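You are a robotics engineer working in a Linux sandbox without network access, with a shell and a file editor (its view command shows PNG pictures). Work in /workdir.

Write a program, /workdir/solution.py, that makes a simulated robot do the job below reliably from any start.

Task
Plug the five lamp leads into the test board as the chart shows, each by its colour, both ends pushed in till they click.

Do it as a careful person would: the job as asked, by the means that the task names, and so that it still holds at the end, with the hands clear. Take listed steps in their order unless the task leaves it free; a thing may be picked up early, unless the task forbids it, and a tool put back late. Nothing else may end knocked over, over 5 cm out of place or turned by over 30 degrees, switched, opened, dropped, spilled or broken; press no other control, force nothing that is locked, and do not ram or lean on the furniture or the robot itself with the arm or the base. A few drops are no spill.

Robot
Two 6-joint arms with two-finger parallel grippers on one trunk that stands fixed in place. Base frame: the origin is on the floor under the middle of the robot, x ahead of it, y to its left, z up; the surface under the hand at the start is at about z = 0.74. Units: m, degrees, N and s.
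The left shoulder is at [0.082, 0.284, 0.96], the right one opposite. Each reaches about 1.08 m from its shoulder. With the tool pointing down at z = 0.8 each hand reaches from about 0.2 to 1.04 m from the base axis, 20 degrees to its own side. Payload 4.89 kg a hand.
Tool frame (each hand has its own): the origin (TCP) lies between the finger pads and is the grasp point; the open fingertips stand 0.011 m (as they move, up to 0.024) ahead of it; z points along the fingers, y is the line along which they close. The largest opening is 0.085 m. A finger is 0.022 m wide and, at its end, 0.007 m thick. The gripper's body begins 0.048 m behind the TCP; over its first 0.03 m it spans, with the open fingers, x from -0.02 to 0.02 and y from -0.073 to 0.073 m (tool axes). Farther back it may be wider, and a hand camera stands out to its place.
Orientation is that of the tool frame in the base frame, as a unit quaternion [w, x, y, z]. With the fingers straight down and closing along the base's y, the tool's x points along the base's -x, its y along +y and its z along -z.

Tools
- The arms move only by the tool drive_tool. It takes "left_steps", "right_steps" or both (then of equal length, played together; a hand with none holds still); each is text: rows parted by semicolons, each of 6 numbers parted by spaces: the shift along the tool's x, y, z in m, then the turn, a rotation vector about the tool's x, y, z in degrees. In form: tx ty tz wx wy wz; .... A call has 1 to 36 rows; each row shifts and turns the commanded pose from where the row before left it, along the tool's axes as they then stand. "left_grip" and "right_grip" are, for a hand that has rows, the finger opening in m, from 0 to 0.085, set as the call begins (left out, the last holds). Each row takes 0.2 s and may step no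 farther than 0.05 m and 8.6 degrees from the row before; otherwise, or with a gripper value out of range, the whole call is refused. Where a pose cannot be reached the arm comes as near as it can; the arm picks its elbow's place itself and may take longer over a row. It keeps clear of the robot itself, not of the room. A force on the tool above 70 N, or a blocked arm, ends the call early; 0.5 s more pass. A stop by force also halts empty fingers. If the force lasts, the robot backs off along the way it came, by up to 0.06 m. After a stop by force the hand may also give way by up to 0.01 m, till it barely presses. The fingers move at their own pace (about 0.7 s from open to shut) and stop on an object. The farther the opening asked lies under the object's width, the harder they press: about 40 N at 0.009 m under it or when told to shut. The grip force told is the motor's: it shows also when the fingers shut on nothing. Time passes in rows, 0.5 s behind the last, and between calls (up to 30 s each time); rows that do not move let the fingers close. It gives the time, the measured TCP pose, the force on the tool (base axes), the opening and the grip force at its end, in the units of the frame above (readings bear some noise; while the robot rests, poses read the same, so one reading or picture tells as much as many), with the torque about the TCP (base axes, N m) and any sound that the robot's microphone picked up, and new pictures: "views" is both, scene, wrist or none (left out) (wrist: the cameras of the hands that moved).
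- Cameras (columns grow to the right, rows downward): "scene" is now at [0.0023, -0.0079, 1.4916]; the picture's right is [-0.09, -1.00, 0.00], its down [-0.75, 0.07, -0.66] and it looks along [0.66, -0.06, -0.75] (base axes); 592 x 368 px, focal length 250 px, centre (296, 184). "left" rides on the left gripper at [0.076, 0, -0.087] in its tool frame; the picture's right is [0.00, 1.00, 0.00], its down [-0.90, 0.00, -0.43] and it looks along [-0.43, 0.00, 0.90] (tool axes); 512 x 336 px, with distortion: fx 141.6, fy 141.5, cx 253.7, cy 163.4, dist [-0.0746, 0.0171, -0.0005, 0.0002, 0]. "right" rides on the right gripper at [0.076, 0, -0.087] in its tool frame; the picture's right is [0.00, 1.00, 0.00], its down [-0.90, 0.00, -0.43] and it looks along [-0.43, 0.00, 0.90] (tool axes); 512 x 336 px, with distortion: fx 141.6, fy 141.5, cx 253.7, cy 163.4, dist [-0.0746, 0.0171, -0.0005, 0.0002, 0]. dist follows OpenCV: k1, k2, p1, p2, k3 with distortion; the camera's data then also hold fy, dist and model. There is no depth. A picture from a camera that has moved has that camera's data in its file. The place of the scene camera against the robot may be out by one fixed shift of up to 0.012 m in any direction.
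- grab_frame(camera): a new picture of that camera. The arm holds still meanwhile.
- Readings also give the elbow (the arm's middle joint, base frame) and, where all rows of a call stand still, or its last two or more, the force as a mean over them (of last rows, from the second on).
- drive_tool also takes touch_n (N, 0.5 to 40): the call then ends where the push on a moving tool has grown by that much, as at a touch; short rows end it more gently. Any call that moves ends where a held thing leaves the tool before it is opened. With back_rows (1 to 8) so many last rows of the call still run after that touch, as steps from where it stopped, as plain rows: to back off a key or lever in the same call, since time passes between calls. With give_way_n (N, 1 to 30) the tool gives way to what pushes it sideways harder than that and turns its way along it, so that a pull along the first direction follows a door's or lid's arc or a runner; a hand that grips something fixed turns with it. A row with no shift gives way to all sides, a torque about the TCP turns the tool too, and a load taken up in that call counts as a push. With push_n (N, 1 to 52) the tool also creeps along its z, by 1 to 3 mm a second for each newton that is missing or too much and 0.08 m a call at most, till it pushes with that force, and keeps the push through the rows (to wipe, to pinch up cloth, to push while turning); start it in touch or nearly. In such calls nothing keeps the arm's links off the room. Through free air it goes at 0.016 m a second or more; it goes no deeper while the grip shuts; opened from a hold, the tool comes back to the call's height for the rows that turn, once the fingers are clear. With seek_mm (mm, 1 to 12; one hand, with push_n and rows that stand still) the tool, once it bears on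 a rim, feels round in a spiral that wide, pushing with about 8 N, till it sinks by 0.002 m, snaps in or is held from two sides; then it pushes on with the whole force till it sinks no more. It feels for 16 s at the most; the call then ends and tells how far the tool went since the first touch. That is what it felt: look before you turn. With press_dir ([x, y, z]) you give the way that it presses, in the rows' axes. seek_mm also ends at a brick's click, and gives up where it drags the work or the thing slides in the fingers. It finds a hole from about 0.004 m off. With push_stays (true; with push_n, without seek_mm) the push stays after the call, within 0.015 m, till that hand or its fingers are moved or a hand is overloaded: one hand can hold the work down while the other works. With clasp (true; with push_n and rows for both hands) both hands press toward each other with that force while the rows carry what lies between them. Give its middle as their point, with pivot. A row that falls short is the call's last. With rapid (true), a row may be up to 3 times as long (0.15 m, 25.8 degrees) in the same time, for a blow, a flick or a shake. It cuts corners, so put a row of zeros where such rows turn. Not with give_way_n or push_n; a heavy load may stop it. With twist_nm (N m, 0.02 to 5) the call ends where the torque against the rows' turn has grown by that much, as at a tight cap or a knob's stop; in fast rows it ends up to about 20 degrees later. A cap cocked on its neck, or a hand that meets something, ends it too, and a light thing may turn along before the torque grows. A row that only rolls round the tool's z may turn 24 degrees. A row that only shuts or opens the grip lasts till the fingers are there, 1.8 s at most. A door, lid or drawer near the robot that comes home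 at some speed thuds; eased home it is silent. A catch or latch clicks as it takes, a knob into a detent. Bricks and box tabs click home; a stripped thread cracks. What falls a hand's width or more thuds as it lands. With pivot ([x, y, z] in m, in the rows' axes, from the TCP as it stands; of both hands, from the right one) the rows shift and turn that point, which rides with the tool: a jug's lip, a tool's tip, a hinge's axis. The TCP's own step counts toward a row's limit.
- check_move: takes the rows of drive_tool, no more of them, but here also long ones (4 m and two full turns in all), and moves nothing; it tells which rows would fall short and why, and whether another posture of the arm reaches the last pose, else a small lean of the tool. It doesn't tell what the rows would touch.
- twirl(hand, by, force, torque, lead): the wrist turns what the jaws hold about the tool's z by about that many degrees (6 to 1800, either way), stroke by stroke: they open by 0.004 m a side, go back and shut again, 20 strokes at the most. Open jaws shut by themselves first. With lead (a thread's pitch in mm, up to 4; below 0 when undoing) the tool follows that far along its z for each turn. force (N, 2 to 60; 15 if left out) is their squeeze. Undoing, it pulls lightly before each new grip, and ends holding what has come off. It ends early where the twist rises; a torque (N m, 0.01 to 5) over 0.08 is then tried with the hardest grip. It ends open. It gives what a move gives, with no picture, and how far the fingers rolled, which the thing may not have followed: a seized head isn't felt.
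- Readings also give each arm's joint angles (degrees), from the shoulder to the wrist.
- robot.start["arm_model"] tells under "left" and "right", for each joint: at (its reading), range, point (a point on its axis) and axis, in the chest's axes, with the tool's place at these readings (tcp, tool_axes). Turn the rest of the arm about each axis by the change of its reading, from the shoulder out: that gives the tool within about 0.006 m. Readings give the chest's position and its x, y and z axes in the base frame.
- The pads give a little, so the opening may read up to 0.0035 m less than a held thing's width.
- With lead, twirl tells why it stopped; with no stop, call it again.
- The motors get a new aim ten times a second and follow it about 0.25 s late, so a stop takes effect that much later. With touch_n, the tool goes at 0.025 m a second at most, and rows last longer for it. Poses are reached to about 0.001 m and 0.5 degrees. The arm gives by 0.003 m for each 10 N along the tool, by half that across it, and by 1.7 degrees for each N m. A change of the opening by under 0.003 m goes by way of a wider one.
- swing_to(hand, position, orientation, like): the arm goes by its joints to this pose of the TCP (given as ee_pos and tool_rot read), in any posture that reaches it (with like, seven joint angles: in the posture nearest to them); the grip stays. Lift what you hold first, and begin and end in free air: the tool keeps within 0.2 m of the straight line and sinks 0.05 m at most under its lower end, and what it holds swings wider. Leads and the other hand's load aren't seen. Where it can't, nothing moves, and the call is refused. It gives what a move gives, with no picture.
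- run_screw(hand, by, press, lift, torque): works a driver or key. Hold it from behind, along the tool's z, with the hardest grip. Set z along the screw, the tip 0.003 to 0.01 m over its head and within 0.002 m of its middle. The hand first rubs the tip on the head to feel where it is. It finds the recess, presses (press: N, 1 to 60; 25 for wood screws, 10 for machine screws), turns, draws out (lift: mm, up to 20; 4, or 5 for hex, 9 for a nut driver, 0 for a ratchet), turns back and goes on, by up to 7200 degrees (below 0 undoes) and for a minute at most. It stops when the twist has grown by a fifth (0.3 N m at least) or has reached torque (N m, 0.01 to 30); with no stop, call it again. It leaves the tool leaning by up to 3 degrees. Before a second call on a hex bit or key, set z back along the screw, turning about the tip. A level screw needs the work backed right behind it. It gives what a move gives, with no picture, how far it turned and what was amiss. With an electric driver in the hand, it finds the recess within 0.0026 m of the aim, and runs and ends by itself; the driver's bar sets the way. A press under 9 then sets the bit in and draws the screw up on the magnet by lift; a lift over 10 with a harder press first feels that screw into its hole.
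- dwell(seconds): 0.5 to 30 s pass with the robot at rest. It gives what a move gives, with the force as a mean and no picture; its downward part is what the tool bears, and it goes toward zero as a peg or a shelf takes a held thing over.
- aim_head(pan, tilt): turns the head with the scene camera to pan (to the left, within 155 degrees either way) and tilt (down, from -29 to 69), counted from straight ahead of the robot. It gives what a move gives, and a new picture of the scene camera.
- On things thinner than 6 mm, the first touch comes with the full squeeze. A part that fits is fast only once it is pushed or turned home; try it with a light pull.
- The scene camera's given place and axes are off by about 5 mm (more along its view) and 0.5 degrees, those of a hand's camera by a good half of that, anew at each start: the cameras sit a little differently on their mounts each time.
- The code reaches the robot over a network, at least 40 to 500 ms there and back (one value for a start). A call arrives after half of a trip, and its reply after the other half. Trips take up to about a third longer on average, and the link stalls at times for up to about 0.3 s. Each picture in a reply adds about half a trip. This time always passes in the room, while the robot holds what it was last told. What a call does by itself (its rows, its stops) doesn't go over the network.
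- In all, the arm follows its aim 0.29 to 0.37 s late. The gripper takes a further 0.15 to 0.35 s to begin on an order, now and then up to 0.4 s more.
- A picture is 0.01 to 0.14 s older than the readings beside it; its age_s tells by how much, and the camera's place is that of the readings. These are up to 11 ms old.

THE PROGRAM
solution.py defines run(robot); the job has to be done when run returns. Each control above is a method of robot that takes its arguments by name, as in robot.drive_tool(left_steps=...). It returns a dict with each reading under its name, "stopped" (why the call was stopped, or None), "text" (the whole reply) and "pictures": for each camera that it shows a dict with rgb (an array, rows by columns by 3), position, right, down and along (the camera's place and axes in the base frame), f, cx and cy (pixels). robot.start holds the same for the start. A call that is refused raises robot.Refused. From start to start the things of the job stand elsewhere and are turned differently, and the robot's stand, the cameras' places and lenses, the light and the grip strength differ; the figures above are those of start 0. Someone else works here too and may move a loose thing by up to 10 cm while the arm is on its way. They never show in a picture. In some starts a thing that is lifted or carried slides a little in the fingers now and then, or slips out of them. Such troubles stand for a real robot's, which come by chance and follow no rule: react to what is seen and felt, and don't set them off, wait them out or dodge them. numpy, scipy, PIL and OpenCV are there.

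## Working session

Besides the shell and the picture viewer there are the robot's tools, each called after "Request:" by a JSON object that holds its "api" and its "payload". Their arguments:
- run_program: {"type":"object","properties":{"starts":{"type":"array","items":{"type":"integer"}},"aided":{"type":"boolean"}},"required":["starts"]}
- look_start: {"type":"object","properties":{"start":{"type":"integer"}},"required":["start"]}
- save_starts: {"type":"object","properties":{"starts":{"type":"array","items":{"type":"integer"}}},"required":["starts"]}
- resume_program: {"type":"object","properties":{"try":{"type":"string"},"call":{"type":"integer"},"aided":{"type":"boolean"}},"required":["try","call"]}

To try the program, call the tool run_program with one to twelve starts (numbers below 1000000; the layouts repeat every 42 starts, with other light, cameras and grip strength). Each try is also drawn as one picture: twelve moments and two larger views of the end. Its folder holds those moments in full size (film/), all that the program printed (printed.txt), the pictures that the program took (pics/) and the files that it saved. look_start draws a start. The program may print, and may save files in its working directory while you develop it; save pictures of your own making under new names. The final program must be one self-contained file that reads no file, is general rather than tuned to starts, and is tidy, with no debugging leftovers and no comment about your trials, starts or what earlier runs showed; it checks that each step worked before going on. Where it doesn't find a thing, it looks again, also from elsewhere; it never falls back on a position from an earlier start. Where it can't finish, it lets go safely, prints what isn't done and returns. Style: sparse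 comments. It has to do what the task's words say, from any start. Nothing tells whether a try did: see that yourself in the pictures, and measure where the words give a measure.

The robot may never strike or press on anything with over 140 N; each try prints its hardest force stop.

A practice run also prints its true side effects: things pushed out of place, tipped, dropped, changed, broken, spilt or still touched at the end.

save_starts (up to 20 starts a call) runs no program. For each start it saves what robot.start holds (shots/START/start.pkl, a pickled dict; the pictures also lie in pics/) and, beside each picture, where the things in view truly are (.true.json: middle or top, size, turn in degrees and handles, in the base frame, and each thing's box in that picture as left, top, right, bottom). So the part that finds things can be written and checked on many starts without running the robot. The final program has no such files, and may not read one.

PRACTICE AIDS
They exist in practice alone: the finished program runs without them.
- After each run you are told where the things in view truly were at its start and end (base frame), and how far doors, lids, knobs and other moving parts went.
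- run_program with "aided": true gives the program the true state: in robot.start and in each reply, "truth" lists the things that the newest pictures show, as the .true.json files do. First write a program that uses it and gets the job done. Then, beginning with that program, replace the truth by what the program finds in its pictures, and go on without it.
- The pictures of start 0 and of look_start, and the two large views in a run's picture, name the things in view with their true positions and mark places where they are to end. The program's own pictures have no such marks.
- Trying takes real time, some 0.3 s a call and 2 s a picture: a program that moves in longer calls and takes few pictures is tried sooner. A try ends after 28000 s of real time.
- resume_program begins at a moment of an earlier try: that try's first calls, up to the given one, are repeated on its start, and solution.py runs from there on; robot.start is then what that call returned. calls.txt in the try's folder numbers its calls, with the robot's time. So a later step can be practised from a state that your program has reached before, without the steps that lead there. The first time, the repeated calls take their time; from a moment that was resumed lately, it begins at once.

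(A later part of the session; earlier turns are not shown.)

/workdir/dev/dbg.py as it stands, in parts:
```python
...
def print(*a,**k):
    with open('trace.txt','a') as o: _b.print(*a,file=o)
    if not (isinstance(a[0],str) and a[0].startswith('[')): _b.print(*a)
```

```bash
cd /workdir; for s in 41 2 6 29; do echo "#### $s"; grep '^\[ ' runs/017_start$s/trace.txt | python -c "
import sys,re
out=[]
for l in sys.stdin:
    l=l.strip()
    if l.startswith('[      ['):
        if out: out[-1]+=' T'+l[8:-1]
    else:
        l=re.sub(r'\): it sank and be','',l); l=re.sub(r' +',' ',l)
        out.append(l[2:])
for l in out:
    if l.startswith('pull') and not l.startswith(('pull 2 ','pull 4 ')): continue
    print(l)
"; done
```

```text
#### 41
==== ('blue', 'flat') 50 1 right
-- err 0 T(0.827, 5) T(0.801, 5)
seek lean 0.4 z -0.7 sl 3.7 F [-0.78, -0.03, 8.19] snap 34.0 T(0.787, 1)
pull 2 lean -0.0 z -0.3 sl 3.0 F [-2.8, 0.06, -5.71] 33.5 T(0.787, 2)
pull 4 lean -0.3 z 2.1 sl 3.0 F [-2.31, 0.35, -8.42] 33.6 T(0.79, 1)
seek lean 0.3 z -0.5 sl 3.3 F [-0.77, -0.34, 7.75] snap 33.5
==== ('blue', 'holder') 35 1 right
-- err 0 T(0.821, 6) T(0.798, 6)
seek lean 1.3 z 3.7 sl 3.2 F [-0.64, -0.99, 8.07] snap 34.3 T(0.786, 1)
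pull 2 lean 1.1 z 3.9 sl 2.8 F [0.47, -1.09, -6.3] 33.4 T(0.786, 1)
pull 4 lean 1.4 z 5.6 sl 2.9 F [-1.59, -1.82, -8.23] 34.0 T(0.788, 1)
-- err -10 T(0.811, 4) T(0.797, 5)
seek lean 4.7 z 1.3 sl 11.4 F [0.73, -1.14, 7.57] snap 34.2 T(0.786, 3)
pull 2 lean 4.4 z 1.5 sl 11.0 F [-0.07, -0.16, -6.25] 33.6 T(0.786, 2)
pull 4 lean 4.7 z 2.7 sl 11.1 F [-1.84, -2.24, -7.06] 33.1 T(0.788, 3)
-- err 7 T(0.812, 9) T(0.799, 15)
seek lean -6.3 z 11.2 sl -5.0 F [-1.55, 1.07, 7.87] 33.6 T(0.792, 12)
pull 2 lean -6.7 z 12.4 sl -5.3 F [0.54, -0.46, -4.44] 34.5 T(0.793, 12)
pull 4 lean -6.7 z 14.5 sl -5.1 F [-2.36, -0.12, -1.05] 33.9 T(0.795, 12)
#### 2
==== ('blue', 'flat') 50 1 right
-- err 0 T(0.826, 23) T(0.801, 23)
seek lean 0.2 z -0.8 sl 0.6 F [0.34, -0.23, 7.14] ): the held thing 23.6 T(0.788, 89)
rock 4 lean -1.5 z -2.2 sl -3.3 F [-0.93, -1.02, 6.17] 24.1 T(0.788, 89)
rock 8 lean -3.3 z -1.7 sl -7.1 F [-0.18, 0.1, 6.26] 23.4 T(0.788, 89)
rock 12 lean -5.1 z -1.1 sl -11.5 F [-0.23, 0.49, 3.13] 23.7 T(0.788, 89)
rock -4 lean 1.6 z -3.7 sl 5.0 F [2.18, 0.19, 7.39] 23.5 T(0.788, 89)
rock -8 lean 3.2 z -4.8 sl 9.3 F [1.0, -0.34, 9.62] 23.3 T(0.788, 89)
relax lean 3.2 z -4.7 sl 9.3 F [0.0, -0.17, 0.69] 23.5 T(0.788, 89)
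pull 2 lean 3.0 z -2.5 sl 9.3 F [0.06, 0.04, -0.15] 23.4 T(0.788, 89)
pull 4 lean 3.5 z -0.8 sl 9.3 F [-0.31, -0.07, -0.17] 23.5 T(0.788, 89)
seek lean -7.8 z -7.0 sl 2.5 F [-0.45, -0.06, 8.43] 23.5
==== ('blue', 'holder') 35 1 right
-- err 0 T(0.823, 1) T(0.802, 1)
seek lean 1.1 z -0.6 sl 1.8 F [-1.23, 0.19, 7.37] snap 32.7 T(0.786, 2)
pull 2 lean 0.8 z -0.5 sl 1.6 F [0.56, -0.22, -5.1] 32.9 T(0.786, 2)
pull 4 lean 0.9 z 0.5 sl 1.6 F [-0.25, -1.55, -7.94] 32.9 T(0.788, 2)
-- err -10 T(0.815, 1) T(0.802, 11)
seek lean 8.0 z 0.2 sl 14.7 F [1.41, -0.87, 9.1] 33.1 T(0.791, 13)
rock 4 lean 6.1 z 1.3 sl 11.5 F [-5.43, -0.47, 12.17] 33.3 T(0.791, 10)
rock 8 lean 3.9 z 1.9 sl 7.8 F [-3.56, 1.17, 10.54] 32.8 T(0.791, 6)
rock 12 lean 1.4 z 2.4 sl 3.5 F [-5.26, 0.59, 8.41] 32.5 T(0.79, 2)
rock -4 lean 8.2 z -4.2 sl 18.9 F [-3.57, 3.88, 7.73] 32.8 T(0.788, 12)
rock -8 lean 9.0 z -5.6 sl 23.1 F [-6.13, 6.32, 7.21] 32.6 T(0.788, 13)
relax lean 8.8 z -5.4 sl 23.0 F [-3.83, 0.19, 0.32] 33.4 T(0.788, 12)
pull 2 lean 8.5 z -5.2 sl 22.8 F [-0.99, -0.17, -3.19] 33.0 T(0.788, 11)
pull 4 lean 8.2 z -5.0 sl 22.7 F [-3.04, 1.15, -10.54] 32.8 T(0.789, 11)
-- err 7 T(0.816, 12) T(0.802, 19)
seek lean -8.7 z 6.4 sl -5.9 F [-0.45, 1.48, 7.84] 32.5 T(0.792, 18)
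rock 4 lean -10.9 z 6.5 sl -9.5 F [-1.21, -0.11, 10.57] 32.8 T(0.792, 21)
rock 8 lean -12.9 z 6.8 sl -13.6 F [-1.48, -1.95, 9.69] 32.9 T(0.791, 24)
rock 12 lean -15.2 z 6.9 sl -17.6 F [-2.36, -1.93, 12.52] 32.6 T(0.791, 28)
rock -4 lean -5.6 z 5.6 sl -1.7 F [-1.08, -1.24, 12.62] 32.6 T(0.792, 12)
rock -8 lean -3.2 z 4.4 sl 2.0 F [-1.62, -2.67, 10.51] 32.5 T(0.792, 8)
relax lean -3.2 z 4.4 sl 1.9 F [-0.72, -0.69, 3.12] 33.8 T(0.792, 9)
pull 2 lean -3.6 z 4.8 sl 1.8 F [-0.42, -0.41, -4.4] 32.8 T(0.792, 9)
pull 4 lean -3.3 z 8.3 sl 2.0 F [-3.07, -0.67, -0.83] 33.2 T(0.796, 8)
#### 6
==== ('blue', 'flat') 35 1 right
-- err 0 T(0.828, 3) T(0.801, 3)
seek lean -0.2 z -1.6 sl 2.5 F [-0.67, -0.75, 7.81] snap 29.2 T(0.787, 0)
pull 2 lean -0.5 z -1.4 sl 2.0 F [-1.08, 0.35, -6.27] 29.1 T(0.787, 1)
pull 4 lean -0.6 z -0.7 sl 1.8 F [-1.88, -0.04, -7.96] 28.8 T(0.788, 1)
seek lean -0.2 z -1.8 sl 2.6 F [0.07, -0.49, 7.43] snap 29.4
==== ('blue', 'holder') 35 1 right
-- err 0 T(0.825, 1) T(0.8, 1)
seek lean 2.1 z -0.4 sl 2.4 F [0.21, -0.21, 7.32] snap 29.2 T(0.786, 2)
pull 2 lean 2.0 z -0.3 sl 2.2 F [0.7, -0.01, -5.79] 29.4 T(0.786, 2)
pull 4 lean 1.8 z 0.6 sl 2.1 F [0.7, -1.02, -7.97] 29.1 T(0.787, 2)
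-- err -10 T(0.816, 0) T(0.803, 10)
seek lean 7.1 z 1.8 sl 11.3 F [0.56, -0.76, 6.69] 28.8 T(0.791, 9)
rock 4 lean 4.9 z 2.3 sl 7.8 F [-3.41, 0.61, 11.56] 28.6 T(0.791, 6)
rock 8 lean 2.6 z 2.8 sl 4.1 F [-4.41, 1.27, 9.67] 29.1 T(0.79, 2)
rock 12 lean 0.1 z 2.3 sl -0.1 F [-3.13, 2.31, 3.83] 28.3 T(0.788, 2)
rock -4 lean 7.8 z -3.4 sl 15.5 F [-5.25, 3.92, 5.93] 29.2 T(0.788, 10)
rock -8 lean 8.7 z -4.5 sl 19.7 F [-9.8, 2.73, 9.96] 29.0 T(0.788, 11)
relax lean 8.7 z -4.4 sl 19.5 F [-4.69, -0.82, 3.09] 28.6 T(0.788, 11)
pull 2 lean 8.6 z -4.3 sl 19.3 F [-3.73, 0.39, -2.31] 28.6 T(0.788, 10)
pull 4 lean 8.5 z -4.2 sl 19.2 F [-3.46, 0.44, -5.19] 28.6 T(0.788, 10)
-- err 7 T(0.816, 10) T(0.801, 17)
seek lean -4.3 z 5.8 sl -3.4 F [-0.97, 1.32, 9.08] 28.6 T(0.791, 11)
rock 4 lean -6.2 z 6.4 sl -7.1 F [-2.54, 0.2, 10.56] 28.6 T(0.791, 13)
rock 8 lean -7.9 z 6.9 sl -11.2 F [-0.94, -2.32, 10.17] 29.2 T(0.791, 14)
rock 12 lean -9.1 z 7.4 sl -15.4 F [0.22, -3.09, 10.22] 29.6 T(0.791, 15)
rock -4 lean 1.0 z 3.4 sl -0.2 F [2.23, -3.33, 7.38] 28.6 T(0.79, 1)
rock -8 lean 3.5 z 2.0 sl 3.8 F [2.29, -5.02, 5.41] 28.9 T(0.79, 4)
relax lean 3.3 z 2.2 sl 3.5 F [-0.64, -1.02, 0.79] 28.5 T(0.79, 4)
pull 2 lean 3.0 z 3.1 sl 3.1 F [0.49, -0.62, -5.36] 28.8 T(0.791, 4)
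pull 4 lean 3.0 z 5.8 sl 3.2 F [0.26, -0.94, -2.62] 29.8 T(0.793, 4)
#### 29
==== ('blue', 'flat') 35 1 right
-- err 0 T(0.827, 2) T(0.801, 2)
seek lean 1.9 z -0.8 sl 2.6 F [-1.26, 0.06, 7.59] snap 30.1 T(0.787, 0)
pull 2 lean 1.7 z -0.7 sl 2.3 F [-0.86, 0.43, -6.55] 30.3 T(0.787, 0)
pull 4 lean 1.7 z 0.2 sl 2.3 F [-2.16, 0.16, -8.17] 30.1 T(0.788, 0)
seek lean 2.1 z -0.7 sl 2.7 F [-1.05, -0.64, 7.43] snap 29.4
==== ('blue', 'holder') 35 1 right
-- err -13 T(0.824, 6) T(0.8, 8)
seek lean 8.3 z 0.7 sl 16.5 F [0.66, -0.48, 8.82] 30.1 T(0.79, 9)
rock 4 lean 6.4 z 1.6 sl 13.2 F [-4.29, 0.79, 14.0] 30.1 T(0.789, 6)
rock 8 lean 3.9 z 0.9 sl 9.4 F [-3.11, 2.28, 8.51] 30.0 T(0.788, 3)
rock 12 lean 1.1 z 1.3 sl 5.1 F [-2.98, 0.9, 5.39] snap 30.0 T(0.787, 3)
relax lean 1.1 z 1.3 sl 5.1 F [-0.31, -0.13, 0.04] 30.0 T(0.787, 3)
pull 2 lean 0.9 z 1.4 sl 4.9 F [0.92, -0.92, -7.22] 30.3 T(0.787, 3)
pull 4 lean 0.9 z 2.5 sl 5.0 F [-2.33, -1.51, -9.49] 29.6 T(0.788, 3)
-- err -7 T(0.814, 6) T(0.801, 2)
seek lean 4.3 z -0.8 sl 9.8 F [0.71, -0.43, 7.28] snap 29.8 T(0.786, 3)
pull 2 lean 4.2 z -0.7 sl 9.8 F [-2.58, 0.09, -5.6] 29.8 T(0.787, 3)
pull 4 lean 4.0 z 0.3 sl 9.8 F [-2.45, -0.74, -9.41] 30.0 T(0.788, 3)
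-- err 0 T(0.814, 7) T(0.8, 7)
seek lean 1.3 z 1.0 sl 1.4 F [0.37, 1.22, 6.6] snap 30.1 T(0.786, 1)
pull 2 lean 1.1 z 1.2 sl 1.1 F [0.9, -0.58, -6.83] 29.5 T(0.786, 1)
pull 4 lean 1.0 z 3.0 sl 1.0 F [0.67, -1.39, -7.96] 29.5 T(0.788, 1)
```

```bash
cd /workdir/dev; cat parts/p0_geom.py parts/p1_robot.py
```

```text
"""Plugs the five lamp leads into the test board as the chart shows."""
import collections
import itertools

import cv2
import numpy as np
from scipy import ndimage as ndi
from scipy.optimize import least_squares, linear_sum_assignment
from scipy.spatial.transform import Rotation

X, Y, UP = np.eye(3)
DOWN = np.diag([-1.0, 1.0, -1.0])
HANDS = ("left", "right")
SIDE = {"left": 1.0, "right": -1.0}
COLOURS = ("red", "yellow", "green", "blue", "black")


# ---------------------------------------------------------------- geometry

def norm(v):
    return np.linalg.norm(v, axis=-1)


def unit(v):
    return v / np.maximum(norm(v), 1e-12)[..., None]


def turn(axis, degrees):
    return Rotation.from_rotvec(np.multiply.outer(np.radians(degrees), unit(np.asarray(axis, float)))).as_matrix()


def exp_rot(w):
    return Rotation.from_rotvec(w).as_matrix()


def log_rot(R):
    return Rotation.from_matrix(R).as_rotvec()


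def frame(z, x):
    """Axes with the given z and with x as near as possible to the given x."""
    z = unit(np.asarray(z, float))
    x = unit(x - z * np.sum(x * z, -1)[..., None])
    return np.stack([x, np.cross(z, x), z + 0 * x], -1)


def heading(degrees):
    a = np.radians(degrees)
    return np.stack([np.cos(a), np.sin(a), 0 * a], -1)


def azimuth(v):
    return np.degrees(np.arctan2(v[..., 1], v[..., 0]))


def wrap(degrees):
    return (degrees + 180.0) % 360.0 - 180.0


def level(v):
    return v * [1.0, 1.0, 0.0]


def grid(*axes):
    return np.stack(np.meshgrid(*axes, indexing="ij"), -1).reshape(-1, len(axes))


class Pose:
    def __init__(self, p, R):
        self.p, self.R = np.asarray(p, float), np.asarray(R, float)

    def __matmul__(self, other):
        if isinstance(other, Pose):
            return Pose(self.p + self.R @ other.p, self.R @ other.R)
        return np.asarray(other, float) @ self.R.T + self.p

    def inv(self):
        return Pose(-self.R.T @ self.p, self.R.T)

    def local(self, points):
        return (points - self.p) @ self.R

    def moved(self, shift):
        return Pose(self.p + shift, self.R)

    def nudged(self, v):
        return self @ Pose(v[:3], exp_rot(v[3:6]))

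    def toward(self, other, share):
        return Pose(self.p + share * (other.p - self.p), self.R @ exp_rot(share * log_rot(self.R.T @ other.R)))

    def gap(self, other):
        return norm(other.p - self.p), np.degrees(norm(log_rot(self.R.T @ other.R)))


def box_distance(points, half):
    d = np.abs(points) - half
    return norm(np.maximum(d, 0)) + np.minimum(d.max(-1), 0)


def climb(score, seeds, spread, rounds, climbers=16, tries=256, shrink=0.78):
    """Annealed random search from the best seeds, dropping the weaker climbers on the way: best point and score."""
    rng = np.random.default_rng(0)
    points, values = seeds, np.concatenate([score(seeds[i:i + 1000]) for i in range(0, len(seeds), 1000)])
    for i in range(rounds):
        order = np.argsort(-values)[:max(1, climbers >> max(0, i - 2))]
        steps = rng.normal(size=(len(order), max(12, tries // len(order)), len(spread)))
        steps *= rng.uniform(0.2, 1.2, steps.shape[:2] + (1,)) * (rng.random(steps.shape) < 0.7)
        steps[:, 0] = 0
        new = points[order, None] + steps * spread * shrink ** i
        scores = score(new.reshape(-1, len(spread))).reshape(len(order), -1)
        points, values = new[np.arange(len(order)), scores.argmax(1)], scores.max(1)
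    return points[values.argmax()], values.max()


# ---------------------------------------------------------------- the robot's body

FINGER_HALF = 0.011
CAMERA_AT = np.array([0.076, 0.0, -0.087])
CAMERA_TILT = 25.5


def finger_reach(gap):
    return 0.0246 - 1.85 * gap ** 2 + 0.02 * min(gap, 0.085 - gap)


def hand_boxes(gap):
    """Boxes (low corner, high corner) in the tool frame that enclose the hand."""
    g, tip = gap / 2, finger_reach(gap)
    boxes = [((-0.02, -0.036, -0.10), (0.02, 0.036, -0.049)),
             ((-0.055, -0.018, -0.12), (-0.03, 0.018, -0.082)),
             ((0.062, -0.018, -0.113), (0.093, 0.018, -0.092)),
             ((0.062, -0.018, -0.095), (0.084, 0.018, -0.081))]
    for x, y0, y1, z0, z1 in ((FINGER_HALF, g, g + 0.0075, tip - 0.038, tip),
                              (FINGER_HALF, g, g + 0.014, tip - 0.044, tip - 0.007),
                              (0.014, g - 0.001, g + 0.034, tip - 0.06, tip - 0.043),
                              (0.019, min(g, 0.012 + g / 3), 0.05 + g * 0.6, tip - 0.08, tip - 0.06),
                              (0.02, min(g, 0.012), 0.064 + g * 0.22, -0.08, tip - 0.08)):
        boxes += [((-x, y0, z0), (x, y1, z1)), ((-x, -y1, z0), (x, -y0, z1))]
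    return np.array(boxes)


def box_corners(low, high):
    return grid(*zip(low, high))


class Kinematics:
    """Closed-form inverse kinematics of one arm, with its wrist the way round it starts."""

    def __init__(self, model, chest, side):
        points, axes = np.array(model["point"]) + chest, np.array(model["axis"])
        self.side, self.base, across = side, points[0], axes[1]
        self.upper = norm(np.cross(points[3] - points[1], across))
        self.fore = norm(np.cross(points[4] - points[3], across))
        self.offset = (points[5] - points[0]) @ across
        self.link = (points[6] - points[5]) @ axes[5] * side
        self.hand = norm(np.array(model["tcp"]) + chest - points[5] - axes[5] * side * self.link)
        self.limits = np.array(model["range"])[[0, 1, 3, 4, 5, 6]]

    def solve(self, p, R):
        """Joint angles, how far they are from their limits, and balls (centres, radii) round the links."""
        z = R[..., 2]
        wrist = p - self.hand * z
        r = wrist - self.base
        swing = azimuth(r) - np.degrees(np.arcsin(np.clip(self.offset / norm(level(r)), -1, 1)))
        ahead = heading(swing)
        across = np.cross(UP, ahead)
        link = unit(np.cross(z, across))
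        a, b = np.sum((r - self.link * link) * ahead, -1), (r - self.link * link)[..., 2]
        bend = np.arccos(np.clip((a * a + b * b - self.upper ** 2 - self.fore ** 2) / (2 * self.upper * self.fore), -1, 1))
        lean = np.arctan2(a, b) - np.arctan2(self.fore * np.sin(bend), self.upper + self.fore * np.cos(bend))
        pitch = np.degrees(lean + bend - np.arctan2(np.sum(link * ahead, -1), link[..., 2])) + 90
        middle = self.limits[3].mean()
        yaw = np.degrees(np.arccos(np.clip(-self.side * np.sum(z * across, -1), -1, 1)))
        roll = self.side * np.degrees(np.arctan2(-np.sum(R[..., 1] * link, -1), -np.sum(R[..., 0] * link, -1)))
        joints = np.stack([-self.side * swing, np.degrees(lean), np.degrees(bend), wrap(pitch - middle) + middle, yaw, roll], -1)
        room = np.minimum(joints - self.limits[:, 0], self.limits[:, 1] - joints).min(-1)
        room = np.minimum(room, np.minimum(np.degrees(bend) - 14, np.minimum(yaw, 180 - yaw) - 22))
        elbow = self.base + self.upper * (np.sin(lean)[..., None] * ahead + np.cos(lean)[..., None] * UP)
        knee = wrist - self.link * link
        end = knee - self.offset * across
        balls = [(p - d * z, 0.041) for d in (0.13, 0.155, 0.18, 0.21)]
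        balls += [(wrist, 0.047), (wrist - 0.022 * z, 0.044), (wrist - 0.05 * link, 0.043), (knee, 0.047),
                  (knee - 0.022 * link, 0.044), ((knee + end) / 2, 0.043), (end, 0.047), (end - 0.02 * self.side * -across, 0.044)]
        balls += [(end + s * (elbow - end), 0.045) for s in (0.15, 0.3, 0.5, 0.75)] + [(elbow, 0.065)]
        return joints, room, np.stack([c for c, _ in balls], -2), np.array([radius for _, radius in balls])

    def forward(self, joints):
        swing, lean, bend, pitch, yaw, roll = np.radians(joints)
        ahead = heading(-self.side * np.degrees(swing))
        across = np.cross(UP, ahead)
        along = lambda angle: np.sin(angle) * ahead + np.cos(angle) * UP
        link = along(lean + bend - pitch + np.pi / 2)
        wrist = self.base + self.upper * along(lean) + self.fore * along(lean + bend) + self.offset * across + self.link * link
        z = np.sin(yaw) * np.cross(across, link) - self.side * np.cos(yaw) * across
        return Pose(wrist + self.hand * z, frame(z, self.side * np.sin(roll) * np.cross(z, link) - np.cos(roll) * link))

    def sweep(self, start, goal, straight=False):
        """Poses between two poses with all joints turning evenly, or only turned so and set on the straight line."""
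        a, b = self.solve(*stack([start, goal]))[0]
        n = int(np.ceil(max(np.abs(b - a).max() / 7.5, start.gap(goal)[0] / 0.036, start.gap(goal)[1] / 7, 1)))
        poses = [self.forward(a + (b - a) * i / n) for i in range(1, n)] + [goal]
        return [Pose(p, pose.R) for p, pose in zip(np.linspace(start.p, goal.p, n + 1)[1:], poses)] if straight else poses


def camera_pose(picture):
    axes = np.array([picture["right"], picture["down"], picture["along"]], float).T
    return Pose(picture["position"], Rotation.from_matrix(axes).as_matrix())


class View:
    """A picture with its camera."""

    def __init__(self, picture, pose, tool=None, gap=None):
        self.rgb, self.pose = np.asarray(picture["rgb"], np.float32), pose
        self.f = np.array([picture["f"], picture.get("fy", picture["f"])], float)
        self.c = np.array([picture["cx"], picture["cy"]], float) - 0.5
        self.dist = np.array(picture.get("dist", np.zeros(5)), float)
        self.tool, self.gap = tool, gap
        self.free = np.ones(self.rgb.shape[:2], np.float32)
        if tool is not None:
            self.mask_hand()

    def mask_hand(self):
        boxes = hand_boxes(self.gap)
        for low, high in [boxes[0], ((-0.04, -0.04, -0.2), (0.03, 0.04, -0.095)), *boxes[4:]]:
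            points = grid(*(np.linspace(a, b, 4) for a, b in zip(low, high)))
            hull = cv2.convexHull(np.clip(self.project(self.tool @ points), -2000, 2000).astype(np.float32))
            cv2.fillConvexPoly(self.free, np.round(hull * 8).astype(np.int32), 0.0, shift=3)

    def project(self, points, pose=None):
        q = (pose or self.pose).local(points)
        xy = q[..., :2] / np.maximum(q[..., 2:], 1e-3)
        x, y = xy[..., 0], xy[..., 1]
        r = np.minimum(x * x + y * y, 6.0)
        k1, k2, p1, p2, k3 = self.dist
        g = 1 + r * (k1 + r * (k2 + r * k3))
        bent = np.stack([x * g + 2 * p1 * x * y + p2 * (r + 2 * x * x), y * g + p1 * (r + 2 * y * y) + 2 * p2 * x * y], -1)
        return bent * self.f + self.c

    def rays(self, pixels):
        K = np.array([[self.f[0], 0, self.c[0]], [0, self.f[1], self.c[1]], [0, 0, 1]])
        xy = cv2.undistortPointsIter(np.asarray(pixels, float).reshape(-1, 1, 2), K, self.dist, None, None, (3, 30, 1e-8))[:, 0]
        return unit(np.c_[xy, np.ones(len(xy))] @ self.pose.R.T)

    def hits(self, pixels, z):
        rays = self.rays(pixels)
        return self.pose.p + rays * (z - self.pose.p[2]) / np.minimum(rays[:, 2:], -1e-3)

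    def sample(self, image, points, smooth=cv2.INTER_LINEAR):
        """The image at where a 2-D array of points in the room is seen."""
        uv = self.project(points).astype(np.float32)
        return cv2.remap(image, uv[..., 0], uv[..., 1], smooth, borderValue=0)
```

```bash
cd /workdir/dev; cat parts/p6_job.py
```

```text
# ---------------------------------------------------------------- the job

KEYS = list(itertools.product(COLOURS, ("flat", "holder")))
SURVEY_SPOTS = [(-0.09, 0.3), (0.16, 0.3), (0.16, -0.3), (-0.09, -0.3)]
SEARCH_SPOTS = SURVEY_SPOTS + [(0.0, 0.1), (0.0, -0.1), (-0.17, 0.08), (-0.17, -0.08), (0.125, 0.08), (0.125, -0.08),
                               (-0.1, 0.48), (0.15, 0.46), (-0.1, -0.5), (0.15, -0.5)]
LIKELY, SURE = 0.3, 0.42


def name(key):
    return f"{key[0]} {key[1]} plug"


class Job:
    def __init__(self, robot):
        self.robot, self.room, self.readings = robot, Room(), dict(robot.start)
        self.arms = [Arm(robot, hand, self.room, self.readings) for hand in HANDS]
        self.arms[0].other, self.arms[1].other = self.arms[::-1]
        self.scene_shift = np.zeros(3)
        self.columns = {}
        self.holding = None
        self.standing = set()
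        self.rise_allowed = {key: 0.0003 if key[1] == "flat" else 0.0012 for key in KEYS}
        self.failures = collections.Counter()

    # -------- seeing

    def scene(self):
        for arm in self.arms:
            arm.park(0.085)
        picture = self.robot.grab_frame(camera="scene")["pictures"]["scene"]
        return View(picture, camera_pose(picture).moved(self.scene_shift))

    def look_at(self, target, distance, wanted, apart=()):
        """A picture by the arm that is at work or, failing that, by the other."""
        side = self.room.board.local(target)[1]
        for arm in sorted(self.arms, key=lambda arm: -SIDE[arm.name] * side - 0.12 * (not arm.parked)):
            if len(arm.viewpoints(target, distance + 0.04)[0]):
                arm.other.park()
                view = arm.look_at(target, distance, wanted, apart)
                if view:
                    return view
        return None

    def find_board(self):
        room = self.room
        for pan, tilt in ((None, None), (0, 45), (20, 50), (-20, 50), (0, 60)):
            if pan is not None:
                self.robot.aim_head(pan=pan, tilt=tilt)
            view = self.scene()
            rough, match = find_board(view)
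            if match > 0.35:
                break
        else:
            raise Setback("the test board was not found")
        room.board = rough
        self.find_chart(view)
        views = {hand: [] for hand in HANDS}
        for distance in (0.18, 0.22):
            for arm in self.arms:
                for yaw, slope in ((0, 0.0), (60, 0.6), (180, 0.6), (300, 0.6)):
                    p, R, sight, joints = arm.viewpoints(room.board.p, distance)
                    unlike = np.min([norm(R[..., 1] - view.tool.R[:, 1]) for view in views[arm.name]] + [np.full(len(p), 0.9)], 0)
                    if len(p):
                        i = np.argmax(sight @ unit(slope * heading(yaw) - UP) + 0.15 * unlike - 0.0005 * np.abs(joints - arm.joints).max(1))
                        arm.travel(Pose(p[i], R[i]), 0.085)
                        views[arm.name].append(arm.look())
                arm.park()
            board, mounts, miss = calibrate(views, {arm.name: arm.mount for arm in self.arms}, rough)
            if miss < 0.3:
                break
        else:
            raise Setback("the board's sockets could not be measured")
        room.board, room.table, self.scene_shift = board, board.p[2] - BOARD_HEIGHT, board.p - rough.p
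        for arm in self.arms:
            arm.mount = mounts[arm.name]

    def find_chart(self, view):
        """Finds the chart near where it last stood, or else anywhere behind the board."""
        room = self.room
        if room.chart is not None:
            place, match = find_chart([view], np.r_[room.chart.p[:2], azimuth(room.chart.R[:, 0])][None])
        if room.chart is None or match < 0.5:
            places = grid(np.arange(0.1, 0.33, 0.014), np.arange(-0.25, 0.251, 0.011), np.arange(-25, 26, 5))
            place, match = find_chart([view], places + np.r_[room.board.p[:2], azimuth(room.board.R[:, 0])])
        if match > 0.4:
            room.chart = chart_pose(place)
        elif room.chart is None:
            raise Setback("the chart was not found")

    def survey(self):
        view = self.scene()
        self.find_chart(view)
        self.room.ground = Ground(view, self.room.board)
        return view

    def read_chart(self):
        chart = self.room.chart
        for distance, aside in ((0.27, 0.0), (0.32, 0.4), (0.32, -0.4)):
            view = self.look_at(chart @ [0.15, 0, 0.005], distance, aside * chart.R[:, 1] - chart.R[:, 2])
            if view:
                place, match = find_chart([view], np.r_[chart.p[:2], azimuth(chart.R[:, 0])] + grid(*[np.arange(-3, 4) * s for s in (0.006, 0.006, 1.5)]))
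                self.columns = match > 0.4 and read_chart(view, chart_pose(place))
                if self.columns:
                    return
        self.columns = read_chart(self.survey(), self.room.chart)
        if not self.columns:
            raise Setback("the chart could not be read")

    def socket(self, key):
        """Where the middle of the plug is when it is pushed home."""
        return self.room.board @ [ROW[key[1]], COLUMNS[self.columns[key]], PLUG_HALF[key[1]][2]]

    def place(self, key, pose):
        room = self.room
        room.plugs[key] = pose
        if partner(key) in room.plugs:
            room.wires[key[0]] = cable_curve(pose, room.plugs[partner(key)], room.table)

    def spot(self, clues, key, centre, reach, lifts=(0.0,)):
        """The likeliest pose of the plug within reach of the centre, and each view's score."""
        seeds = plug_seeds(clues[0], key, self.room, centre, reach, lifts)
        if partner(key) in self.room.seated:
            seeds = seeds[norm(seeds[:, :3] - self.socket(partner(key))) < 0.3]
        return fit_plug(clues, key, self.room, seeds, rounds=10)

    def find_leads(self):
        best = collections.defaultdict(lambda: LIKELY)
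        for u, v in SURVEY_SPOTS:
            target = self.room.board @ [u, v, 0.01 - BOARD_HEIGHT]
            view = self.look_at(target, 0.21, -UP)
            clues = view and [Clues(view)]
            for key in KEYS if view else ():
                pose, scores = self.spot(clues, key, target, 0.24)
                if scores[0] > best[key]:
                    best[key] = scores[0]
                    self.place(key, pose)

    def measure(self, key, guess, reach, lifts=(0.0,)):
        """Looks at the plug from two sides; returns its pose and the clues, or None if it is not there."""
        across = unit(np.cross(UP, guess.R[:, 2] + 0.01 * X))
        across *= np.sign(across @ (self.room.board.p - guess.p))
        first = self.look_at(guess.p, 0.15, 0.3 * across - UP)
        if first is None:
            return None
        clues = [Clues(first)]
        pose, scores = self.spot(clues, key, guess.p, reach, lifts)
        if scores[0] < LIKELY:
            return None
        for side in (-0.55, 0.5, 0.0):
            view = self.look_at(pose.p, 0.14, side * across - 0.6 * (side == 0) * level(pose.R[:, 2]) - UP, [c.view for c in clues[-2:]])
            if view is None:
                break
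            clues.append(Clues(view))
            near = [c for c in clues if norm(pose.p - c.view.pose.p) < 0.22] or clues
            ray, row = unit(pose.p - clues[0].view.pose.p), plug_row(pose)
            seeds = [row + np.r_[s * ray, yaw, dip, 0] for s, yaw, dip in grid(np.arange(-0.06, 0.031, 0.003), (0, 180), (0, -25, 25))]
            seeds = np.r_[seeds, plug_seeds(clues[-1], key, self.room, pose.p, 0.03)]
            pose, scores = fit_plug(near, key, self.room, seeds)
            if len(near) > 1 and np.sort(scores)[-2] > LIKELY and np.sort(scores)[-2:].mean() > SURE:
                return pose, near
        return None

    def locate(self, key):
        """Finds the plug, looking farther afield if need be; returns the other cables that lie round it."""
        room = self.room
        guesses = [room.plugs[key]] if key in room.plugs else []
        found = guesses and self.measure(key, guesses[0], 0.2)
        if not found:
            near = room.plugs.get(key) or room.plugs.get(partner(key)) or room.board
            spots = [room.board @ [u, v, 0.01 - BOARD_HEIGHT * (abs(u) > BOARD_HALF[0] or abs(v) > BOARD_HALF[1])] for u, v in SEARCH_SPOTS]
            if partner(key) in room.seated:
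                spots = [spot for spot in spots if norm(spot - self.socket(partner(key))) < 0.38]
            for spot in sorted(spots, key=lambda spot: norm(spot - near.p)):
                view = self.look_at(spot, 0.2, -UP)
                pose, scores = self.spot([Clues(view)], key, spot, 0.2, (0.0, 0.04)) if view else (None, [0])
                found = scores[0] > LIKELY and self.measure(key, pose, 0.05, (0.0, 0.04))
                if found:
                    break
            else:
                raise Setback(f"the {name(key)} was not found")
        pose, clues = found
        self.place(key, pose)
        for other in set(KEYS) - room.seated - {key}:
            there, scores = self.spot(clues, other, pose.p, 0.09)
            if scores.mean() > SURE:
                self.place(other, there)
            elif other in room.plugs and norm(room.plugs[other].p - pose.p) < 0.02:
                del room.plugs[other]
        if partner(key) not in room.seated:
            other = room.plugs.get(partner(key))
            if other is None or not 0.2 < norm(other.p - pose.p) < 0.32:
                self.place(partner(key), lying(pose.p - 0.29 * unit(level(pose.R[:, 2])), azimuth(-pose.R[:, 2]), room.table))
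        return stray_cables(clues, key, pose, room)

    def fit_in_view(self, arm, key, expected, spread, loose=1.0):
        """The plug's pose near where it is expected, by the hand's own camera, and the match."""
        clues = Clues(arm.look())
        tool = arm.pose.R

        def poses(x):
            return expected.p + x[:, :3] @ tool.T, turn(tool[:, 1], x[:, 3]) @ expected.R

        def score(x):
            return clues.likeness(key, *poses(x)) - 0.02 * norm(x * (spread > 0) / (spread + 1e-9)) / loose

        seeds = np.r_[np.zeros((1, 4)), np.random.default_rng(0).normal(size=(1500, 4)) * spread]
        x, match = climb(score, seeds, 0.4 * spread, 10, climbers=8, tries=160)
        p, R = poses(x[None])
        return Pose(p[0], R[0]), match

    # -------- handling

    def take(self, plan):
        arm, key, grasp, room = plan.arm, plan.key, plan.grasp, self.room
        plug = room.plugs[key]
        at = plug @ grasp.taken
        arm.other.park()
        arm.travel(at.moved(0.045 * UP), grasp.opening)
        seen, match = self.fit_in_view(arm, key, plug, np.array([0.003, 0.003, 0.003, 4.0]))
        sight = unit(plug.p - (arm.pose @ arm.mount).p)
        TRACE("hover", key, match, plug.local(seen.p))
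        if match < 0.25 or norm(np.cross(seen.p - plug.p, sight)) > 0.003:
            raise Setback(f"the {name(key)} is not where it was")
        arm.approach(at, 0.016 * UP, touch_n=10)
        arm.go([], grip=0.0, rest=5)
        TRACE("gap", arm.gap, grasp.width)
        if not 0.011 < arm.gap < 0.0285:
            raise Setback(f"the grip on the {name(key)} is {arm.gap * 1000:.0f} mm wide")
        self.holding = plan
        arm.go([at.moved(0.045 * UP)], step=0.012)
        self.check_hold(plan)
        if plan.seat and abs(arm.gap - grasp.width) > 0.003:
            raise Setback(f"the {name(key)} is held askew")

    def check_hold(self, plan):
        if plan.arm.gap < 0.011:
            raise Setback(f"the {name(plan.key)} slipped out of the fingers")

    def carry(self, plan):
        arm, key, room = plan.arm, plan.key, self.room
        tied = partner(key) in room.seated
        for leg in plan.legs:
            try:
                arm.go(leg, step=0.025, spin=7, **({"touch_n": 6} if tied else {}))
            finally:
                room.plugs[key] = arm.pose @ plan.grasp.held.inv()
            self.check_hold(plan)
        if not tied:
            room.plugs[partner(key)] = lying(plan.end.p + (TRAIL if plan.seat else 0.29) * heading(plan.trail), plan.trail, room.table)

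    def let_go(self, arm, opening):
        """Opens the fingers and feels the hand's way out from among the cables."""
        room = self.room
        arm.go([], grip=opening, rest=4)
        self.holding = None
        inside = [key for key, pose in room.plugs.items() if norm(pose.p - arm.aim.p) < 0.03]
        cables = room.seated and box_distance(room.board.local(arm.aim.p)[:2], BOARD_HALF) < 0.03
        height = room.table + (0.17 if cables else 0.07)
        back, side = -arm.aim.R[:, 2], arm.aim.R[:, 1]
        outward = unit(level(back))
        for aside in (0.04 * back, 0.02 * UP, -0.03 * outward + 0.01 * UP, 0.04 * outward, 0.03 * side, -0.03 * side):
            start = arm.aim
            out = start.moved(aside)
            way = [out, out.moved(max(height - out.p[2], 0) * UP)]
            if arm.kinematics.solve(*stack(way[1:]))[1][0] < 2:
                way[1] = within_reach(arm, start, way[1:], start, (0.0, 0.03, 0.06))[0]
            if arm.passable(start, way, opening, 0.0, inside):
                stopped = arm.drive(way, step=0.015, **({"touch_n": 4} if cables else {}))["stopped"]
                if not stopped:
                    return
                TRACE("snag", aside, arm.read("force"), stopped)
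                arm.drive([arm.aim.toward(start, min(1.0, 0.02 / max(arm.aim.gap(start)[0], 0.001)))], step=0.01)
        arm.drive([arm.aim.moved(max(height - arm.aim.p[2], 0.02) * UP)], step=0.01)

    def push(self, plan, seek):
        """Pushes the held plug down into its socket, harder if need be; tells whether it clicked."""
        arm = plan.arm
        down = [float(v) for v in arm.aim.R.T @ -UP]
        for rows, options in ((2, dict(push_n=20, seek_mm=seek)), (8, dict(push_n=35))):
            reply = arm.call("; ".join(["0 0 0 0 0 0"] * rows), press_dir=down, **options)
            TRACE("push", reply.get("heard"), arm.pose.p - plan.end.p, arm.read("force"), reply["stopped"])
            if "snap" in (reply.get("heard") or ""):
                return True
            if (arm.pose.p - plan.end.p)[2] > 0.0065:
                break
        return False

    def regrip(self, plan):
        """Takes a fresh hold on the plug as it stands in its socket."""
        arm, grasp = plan.arm, plan.grasp
        plan.end = plan.seat @ grasp.held
        arm.go([], grip=grasp.width + 0.008, rest=3)
        arm.drive([plan.end.moved(0.004 * UP)], step=0.002, spin=3, rest=2, touch_n=10)
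        arm.go([], grip=0.0, rest=5)
        self.check_hold(plan)

    def home_pose(self, plan, held):
        """Where the hand seats the plug as it now sits in the fingers, with the plug as upright as the arm allows."""
        nose, full = np.array([0, 0, 0.019]), plan.seat @ held
        for share in (1.0, 0.75, 0.5, 0.25):
            R = (plan.seat @ plan.grasp.held).toward(full, share).R
            end = Pose(plan.seat @ nose - R @ held.local(nose), R)
            _, space, clear = plan.arm.check(*stack([end.moved(0.005 * UP)]), plan.grasp.width, [plan.key])
            if space[0] > 1 and clear[0] > 0 and end.gap(full)[1] < 9:
                return end
        raise Setback(f"the {name(plan.key)} has slid too far in the fingers")

    def finish(self, plan):
        self.room.seated.add(plan.key)
        self.place(plan.key, plan.seat)
        self.let_go(plan.arm, plan.grasp.width + 0.012)

    def push_home(self, plan):
        arm, key, grasp = plan.arm, plan.key, plan.grasp
        for seek in (5, 9):
            expected = arm.pose @ grasp.held.inv()
            seen, match = self.fit_in_view(arm, key, expected, np.array([0.0025, 0, 0.0025, 7.0]), 0.7 if grasp.camera > 0 else 0.4)
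            TRACE("in hand", key, match, expected.local(seen.p), expected.gap(seen)[1])
            plan.end = self.home_pose(plan, seen.inv() @ arm.pose if match > 0.25 else grasp.held)
            arm.approach(plan.end.moved((NOSE[key[1]] + 0.004) * UP), 0.01 * UP, touch_n=10)
            self.check_hold(plan)
            clicked = self.push(plan, seek)
            if not clicked and (arm.pose.p - plan.end.p)[2] < 0.0065:
                self.regrip(plan)
                clicked = self.push(plan, 3)
            if clicked:
                return self.finish(plan)
            self.check_hold(plan)
            arm.go([arm.aim.moved(0.02 * UP), (plan.seat @ grasp.held).moved(0.04 * UP)], step=0.008, rest=2)
        raise Setback(f"the {name(key)} did not click in")

    def press_again(self, key, toll):
        """Pushes home a plug that stands too high in its socket."""
        self.standing.discard(key)
        plan = plan_pressing(self.arms, key, self.socket(key), toll)
        if plan is None:
            raise Setback(f"no way to reach the {name(key)} in its socket")
        TRACE("plan", plan)
        arm, at = plan.arm, plan.end.moved(0.003 * UP)
        arm.other.park()
        arm.travel(at.moved(-0.06 * at.R[:, 2]), plan.grasp.opening, floor=self.room.table + 0.2)
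        arm.approach(at, -0.015 * at.R[:, 2], touch_n=8)
        arm.go([], grip=0.0, rest=5)
        if abs(arm.gap - plan.grasp.width) > 0.003:
            raise Setback(f"the grip on the {name(key)} is {arm.gap * 1000:.0f} mm wide")
        if not self.push(plan, 1):
            if arm.pose.p[2] < at.p[2] - 0.0055:
                raise Setback(f"the {name(key)} did not click in")
            self.rise_allowed[key] += 0.0015
        self.finish(plan)

    def lay_down(self, plan):
        plan.arm.drive([plan.end], step=0.008, touch_n=5)
        self.place(plan.key, plan.arm.pose @ plan.grasp.held.inv())
        self.let_go(plan.arm, plan.arm.gap + 0.016)

    def advance(self, colour):
        """Plugs in one more end of the lead or, if none can be taken so, lays the lead out better."""
        self.survey()
        toll = lambda arm, grasp: 3 * arm.parked + 6 * self.failures[colour, arm.name, grasp.slant, grasp.camera]
        for key in self.standing:
            return self.press_again(key, toll)
        for key in [key for key in KEYS if key[0] == colour and key not in self.room.seated]:
            strays = self.locate(key)
            plan = None
            if key[1] == "flat" or partner(key) in self.room.seated:
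                plan = plan_seating(self.arms, key, self.socket(key), strays, toll)
            plan = plan or plan_moving(self.arms, key, strays, toll)
            if plan:
                break
        else:
            raise Setback(f"no way to take the {colour} lead")
        TRACE("plan", plan)
        try:
            self.take(plan)
            self.carry(plan)
            if plan.seat:
                self.push_home(plan)
            else:
                self.lay_down(plan)
                self.failures[colour] += 1
        except Setback:
            self.failures[colour, plan.arm.name, plan.grasp.slant, plan.grasp.camera] += 1
            raise

    def free_hands(self):
        """Lays down what is held and draws the hands back."""
        plan = self.holding
        if plan and plan.arm.gap > 0.011:
            arm = plan.arm
            self.room.plugs[plan.key] = arm.pose @ plan.grasp.held.inv()
            laying = first_workable(plan.key, layings(arm, plan.key, plan.grasp, 0.0), arm.aim.moved(-0.03 * UP))
            try:
                if laying:
                    self.carry(laying)
                    self.lay_down(laying)
            except Setback as setback:
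                print(f"While laying the lead down, {setback}.")
            if self.holding:
                arm.drive([arm.aim.moved(UP * (self.room.table + 0.03 - arm.aim.p[2]))], step=0.01, touch_n=5)
        for arm in self.arms:
            if arm.read("grip_force") > 5 or arm.aim.p[2] < self.room.table + 0.06:
                self.let_go(arm, max(arm.gap, min(arm.gap + 0.012, 0.04), 0.02))
        if self.holding or plan and self.room.plugs[plan.key].p[2] > self.room.table + 0.06:
            fallen = self.room.plugs[plan.key]
            self.place(plan.key, lying(fallen.p, azimuth(fallen.R[:, 2]), self.room.table))
        self.holding = None

    def rise(self, key, clues):
        """How much higher than its seat the plug stands in the views that show it from the side; None if it is not seen there."""
        seat = self.room.plugs[key]
        clues = [c for c in clues if unit(c.view.pose.p - seat.p)[2] < 0.9]

        def scores(x):
            R = exp_rot(level(x))
            return np.array([c.likeness(key, seat.p + 0.02 * (R @ UP - UP) + x * UP, R @ seat.R, False) for c in clues] + [0 * x[:, 0]])

        seeds = grid((-0.05, 0, 0.05), (-0.05, 0, 0.05), np.arange(-0.003, 0.009, 0.0005))
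        x, _ = climb(lambda x: norm(np.maximum(scores(x), 0).T) - 5 * norm(level(x)) ** 2, seeds, np.array([0.02, 0.02, 0.0005]), 5, climbers=4, tries=64)
        TRACE("inspect", key, scores(x[None])[:-1, 0], x[2] * 1000)
        return x[2] if scores(x[None]).max() > 0.28 else None

    def inspect(self):
        """Looks at every plug in its socket; any that is not home counts as undone again."""
        room, clues = self.room, []
        for v, across in ((0.07, -0.5), (0.0, 0.0), (-0.07, 0.5)):
            view = self.look_at(room.board @ [0, v, 0.02], 0.16, room.board.R @ [1, across, -0.85])
            clues += [Clues(view)] if view else []
        for key in sorted(room.seated):
            rise = self.rise(key, clues)
            for way in (-65, 65):
                if rise is None or rise > self.rise_allowed[key]:
                    view = self.look_at(room.plugs[key].p, 0.14, room.board.R @ heading(way) - 0.8 * UP)
                    clues += [Clues(view)] if view else []
                    rise = self.rise(key, clues)
            if rise is None or rise > self.rise_allowed[key]:
                print(f"The {name(key)} is not home.")
                room.seated.discard(key)
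                if rise is not None:
                    self.standing.add(key)

    def next_colour(self):
        """Half-plugged leads come first; the others go by their round sockets, from the middle outward, so that no cable arches over a free one."""
        def rank(colour):
            seated = sum((colour, kind) in self.room.seated for kind in PLUG_HALF)
            return self.failures[colour] // 3, -seated, (3, 4, 2, 1, 0).index(self.columns[colour, "holder"])

        return min({colour for colour, _ in set(KEYS) - self.room.seated}, key=rank, default=None)

    def work(self):
        self.find_board()
        self.survey()
        self.read_chart()
        self.find_leads()
        for _ in range(45):
            colour = self.next_colour()
            try:
                if colour:
                    self.advance(colour)
                else:
                    self.inspect()
                    if len(self.room.seated) == len(KEYS):
                        return
            except Setback as setback:
                print(f"Setback: {setback}.")
                self.failures[colour] += 1
                self.free_hands()


def run(robot):
    job = Job(robot)
    try:
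        job.work()
    except Setback as setback:
        print(f"Giving up: {setback}.")
    try:
        job.free_hands()
        for arm in job.arms:
            arm.park()
    except Setback as setback:
        print(f"The hands could not be drawn back: {setback}.")
    missing = [name(key) for key in KEYS if key not in job.room.seated]
    print("Not plugged in: " + ", ".join(missing) + "." if missing else "All five leads are plugged in.")
```

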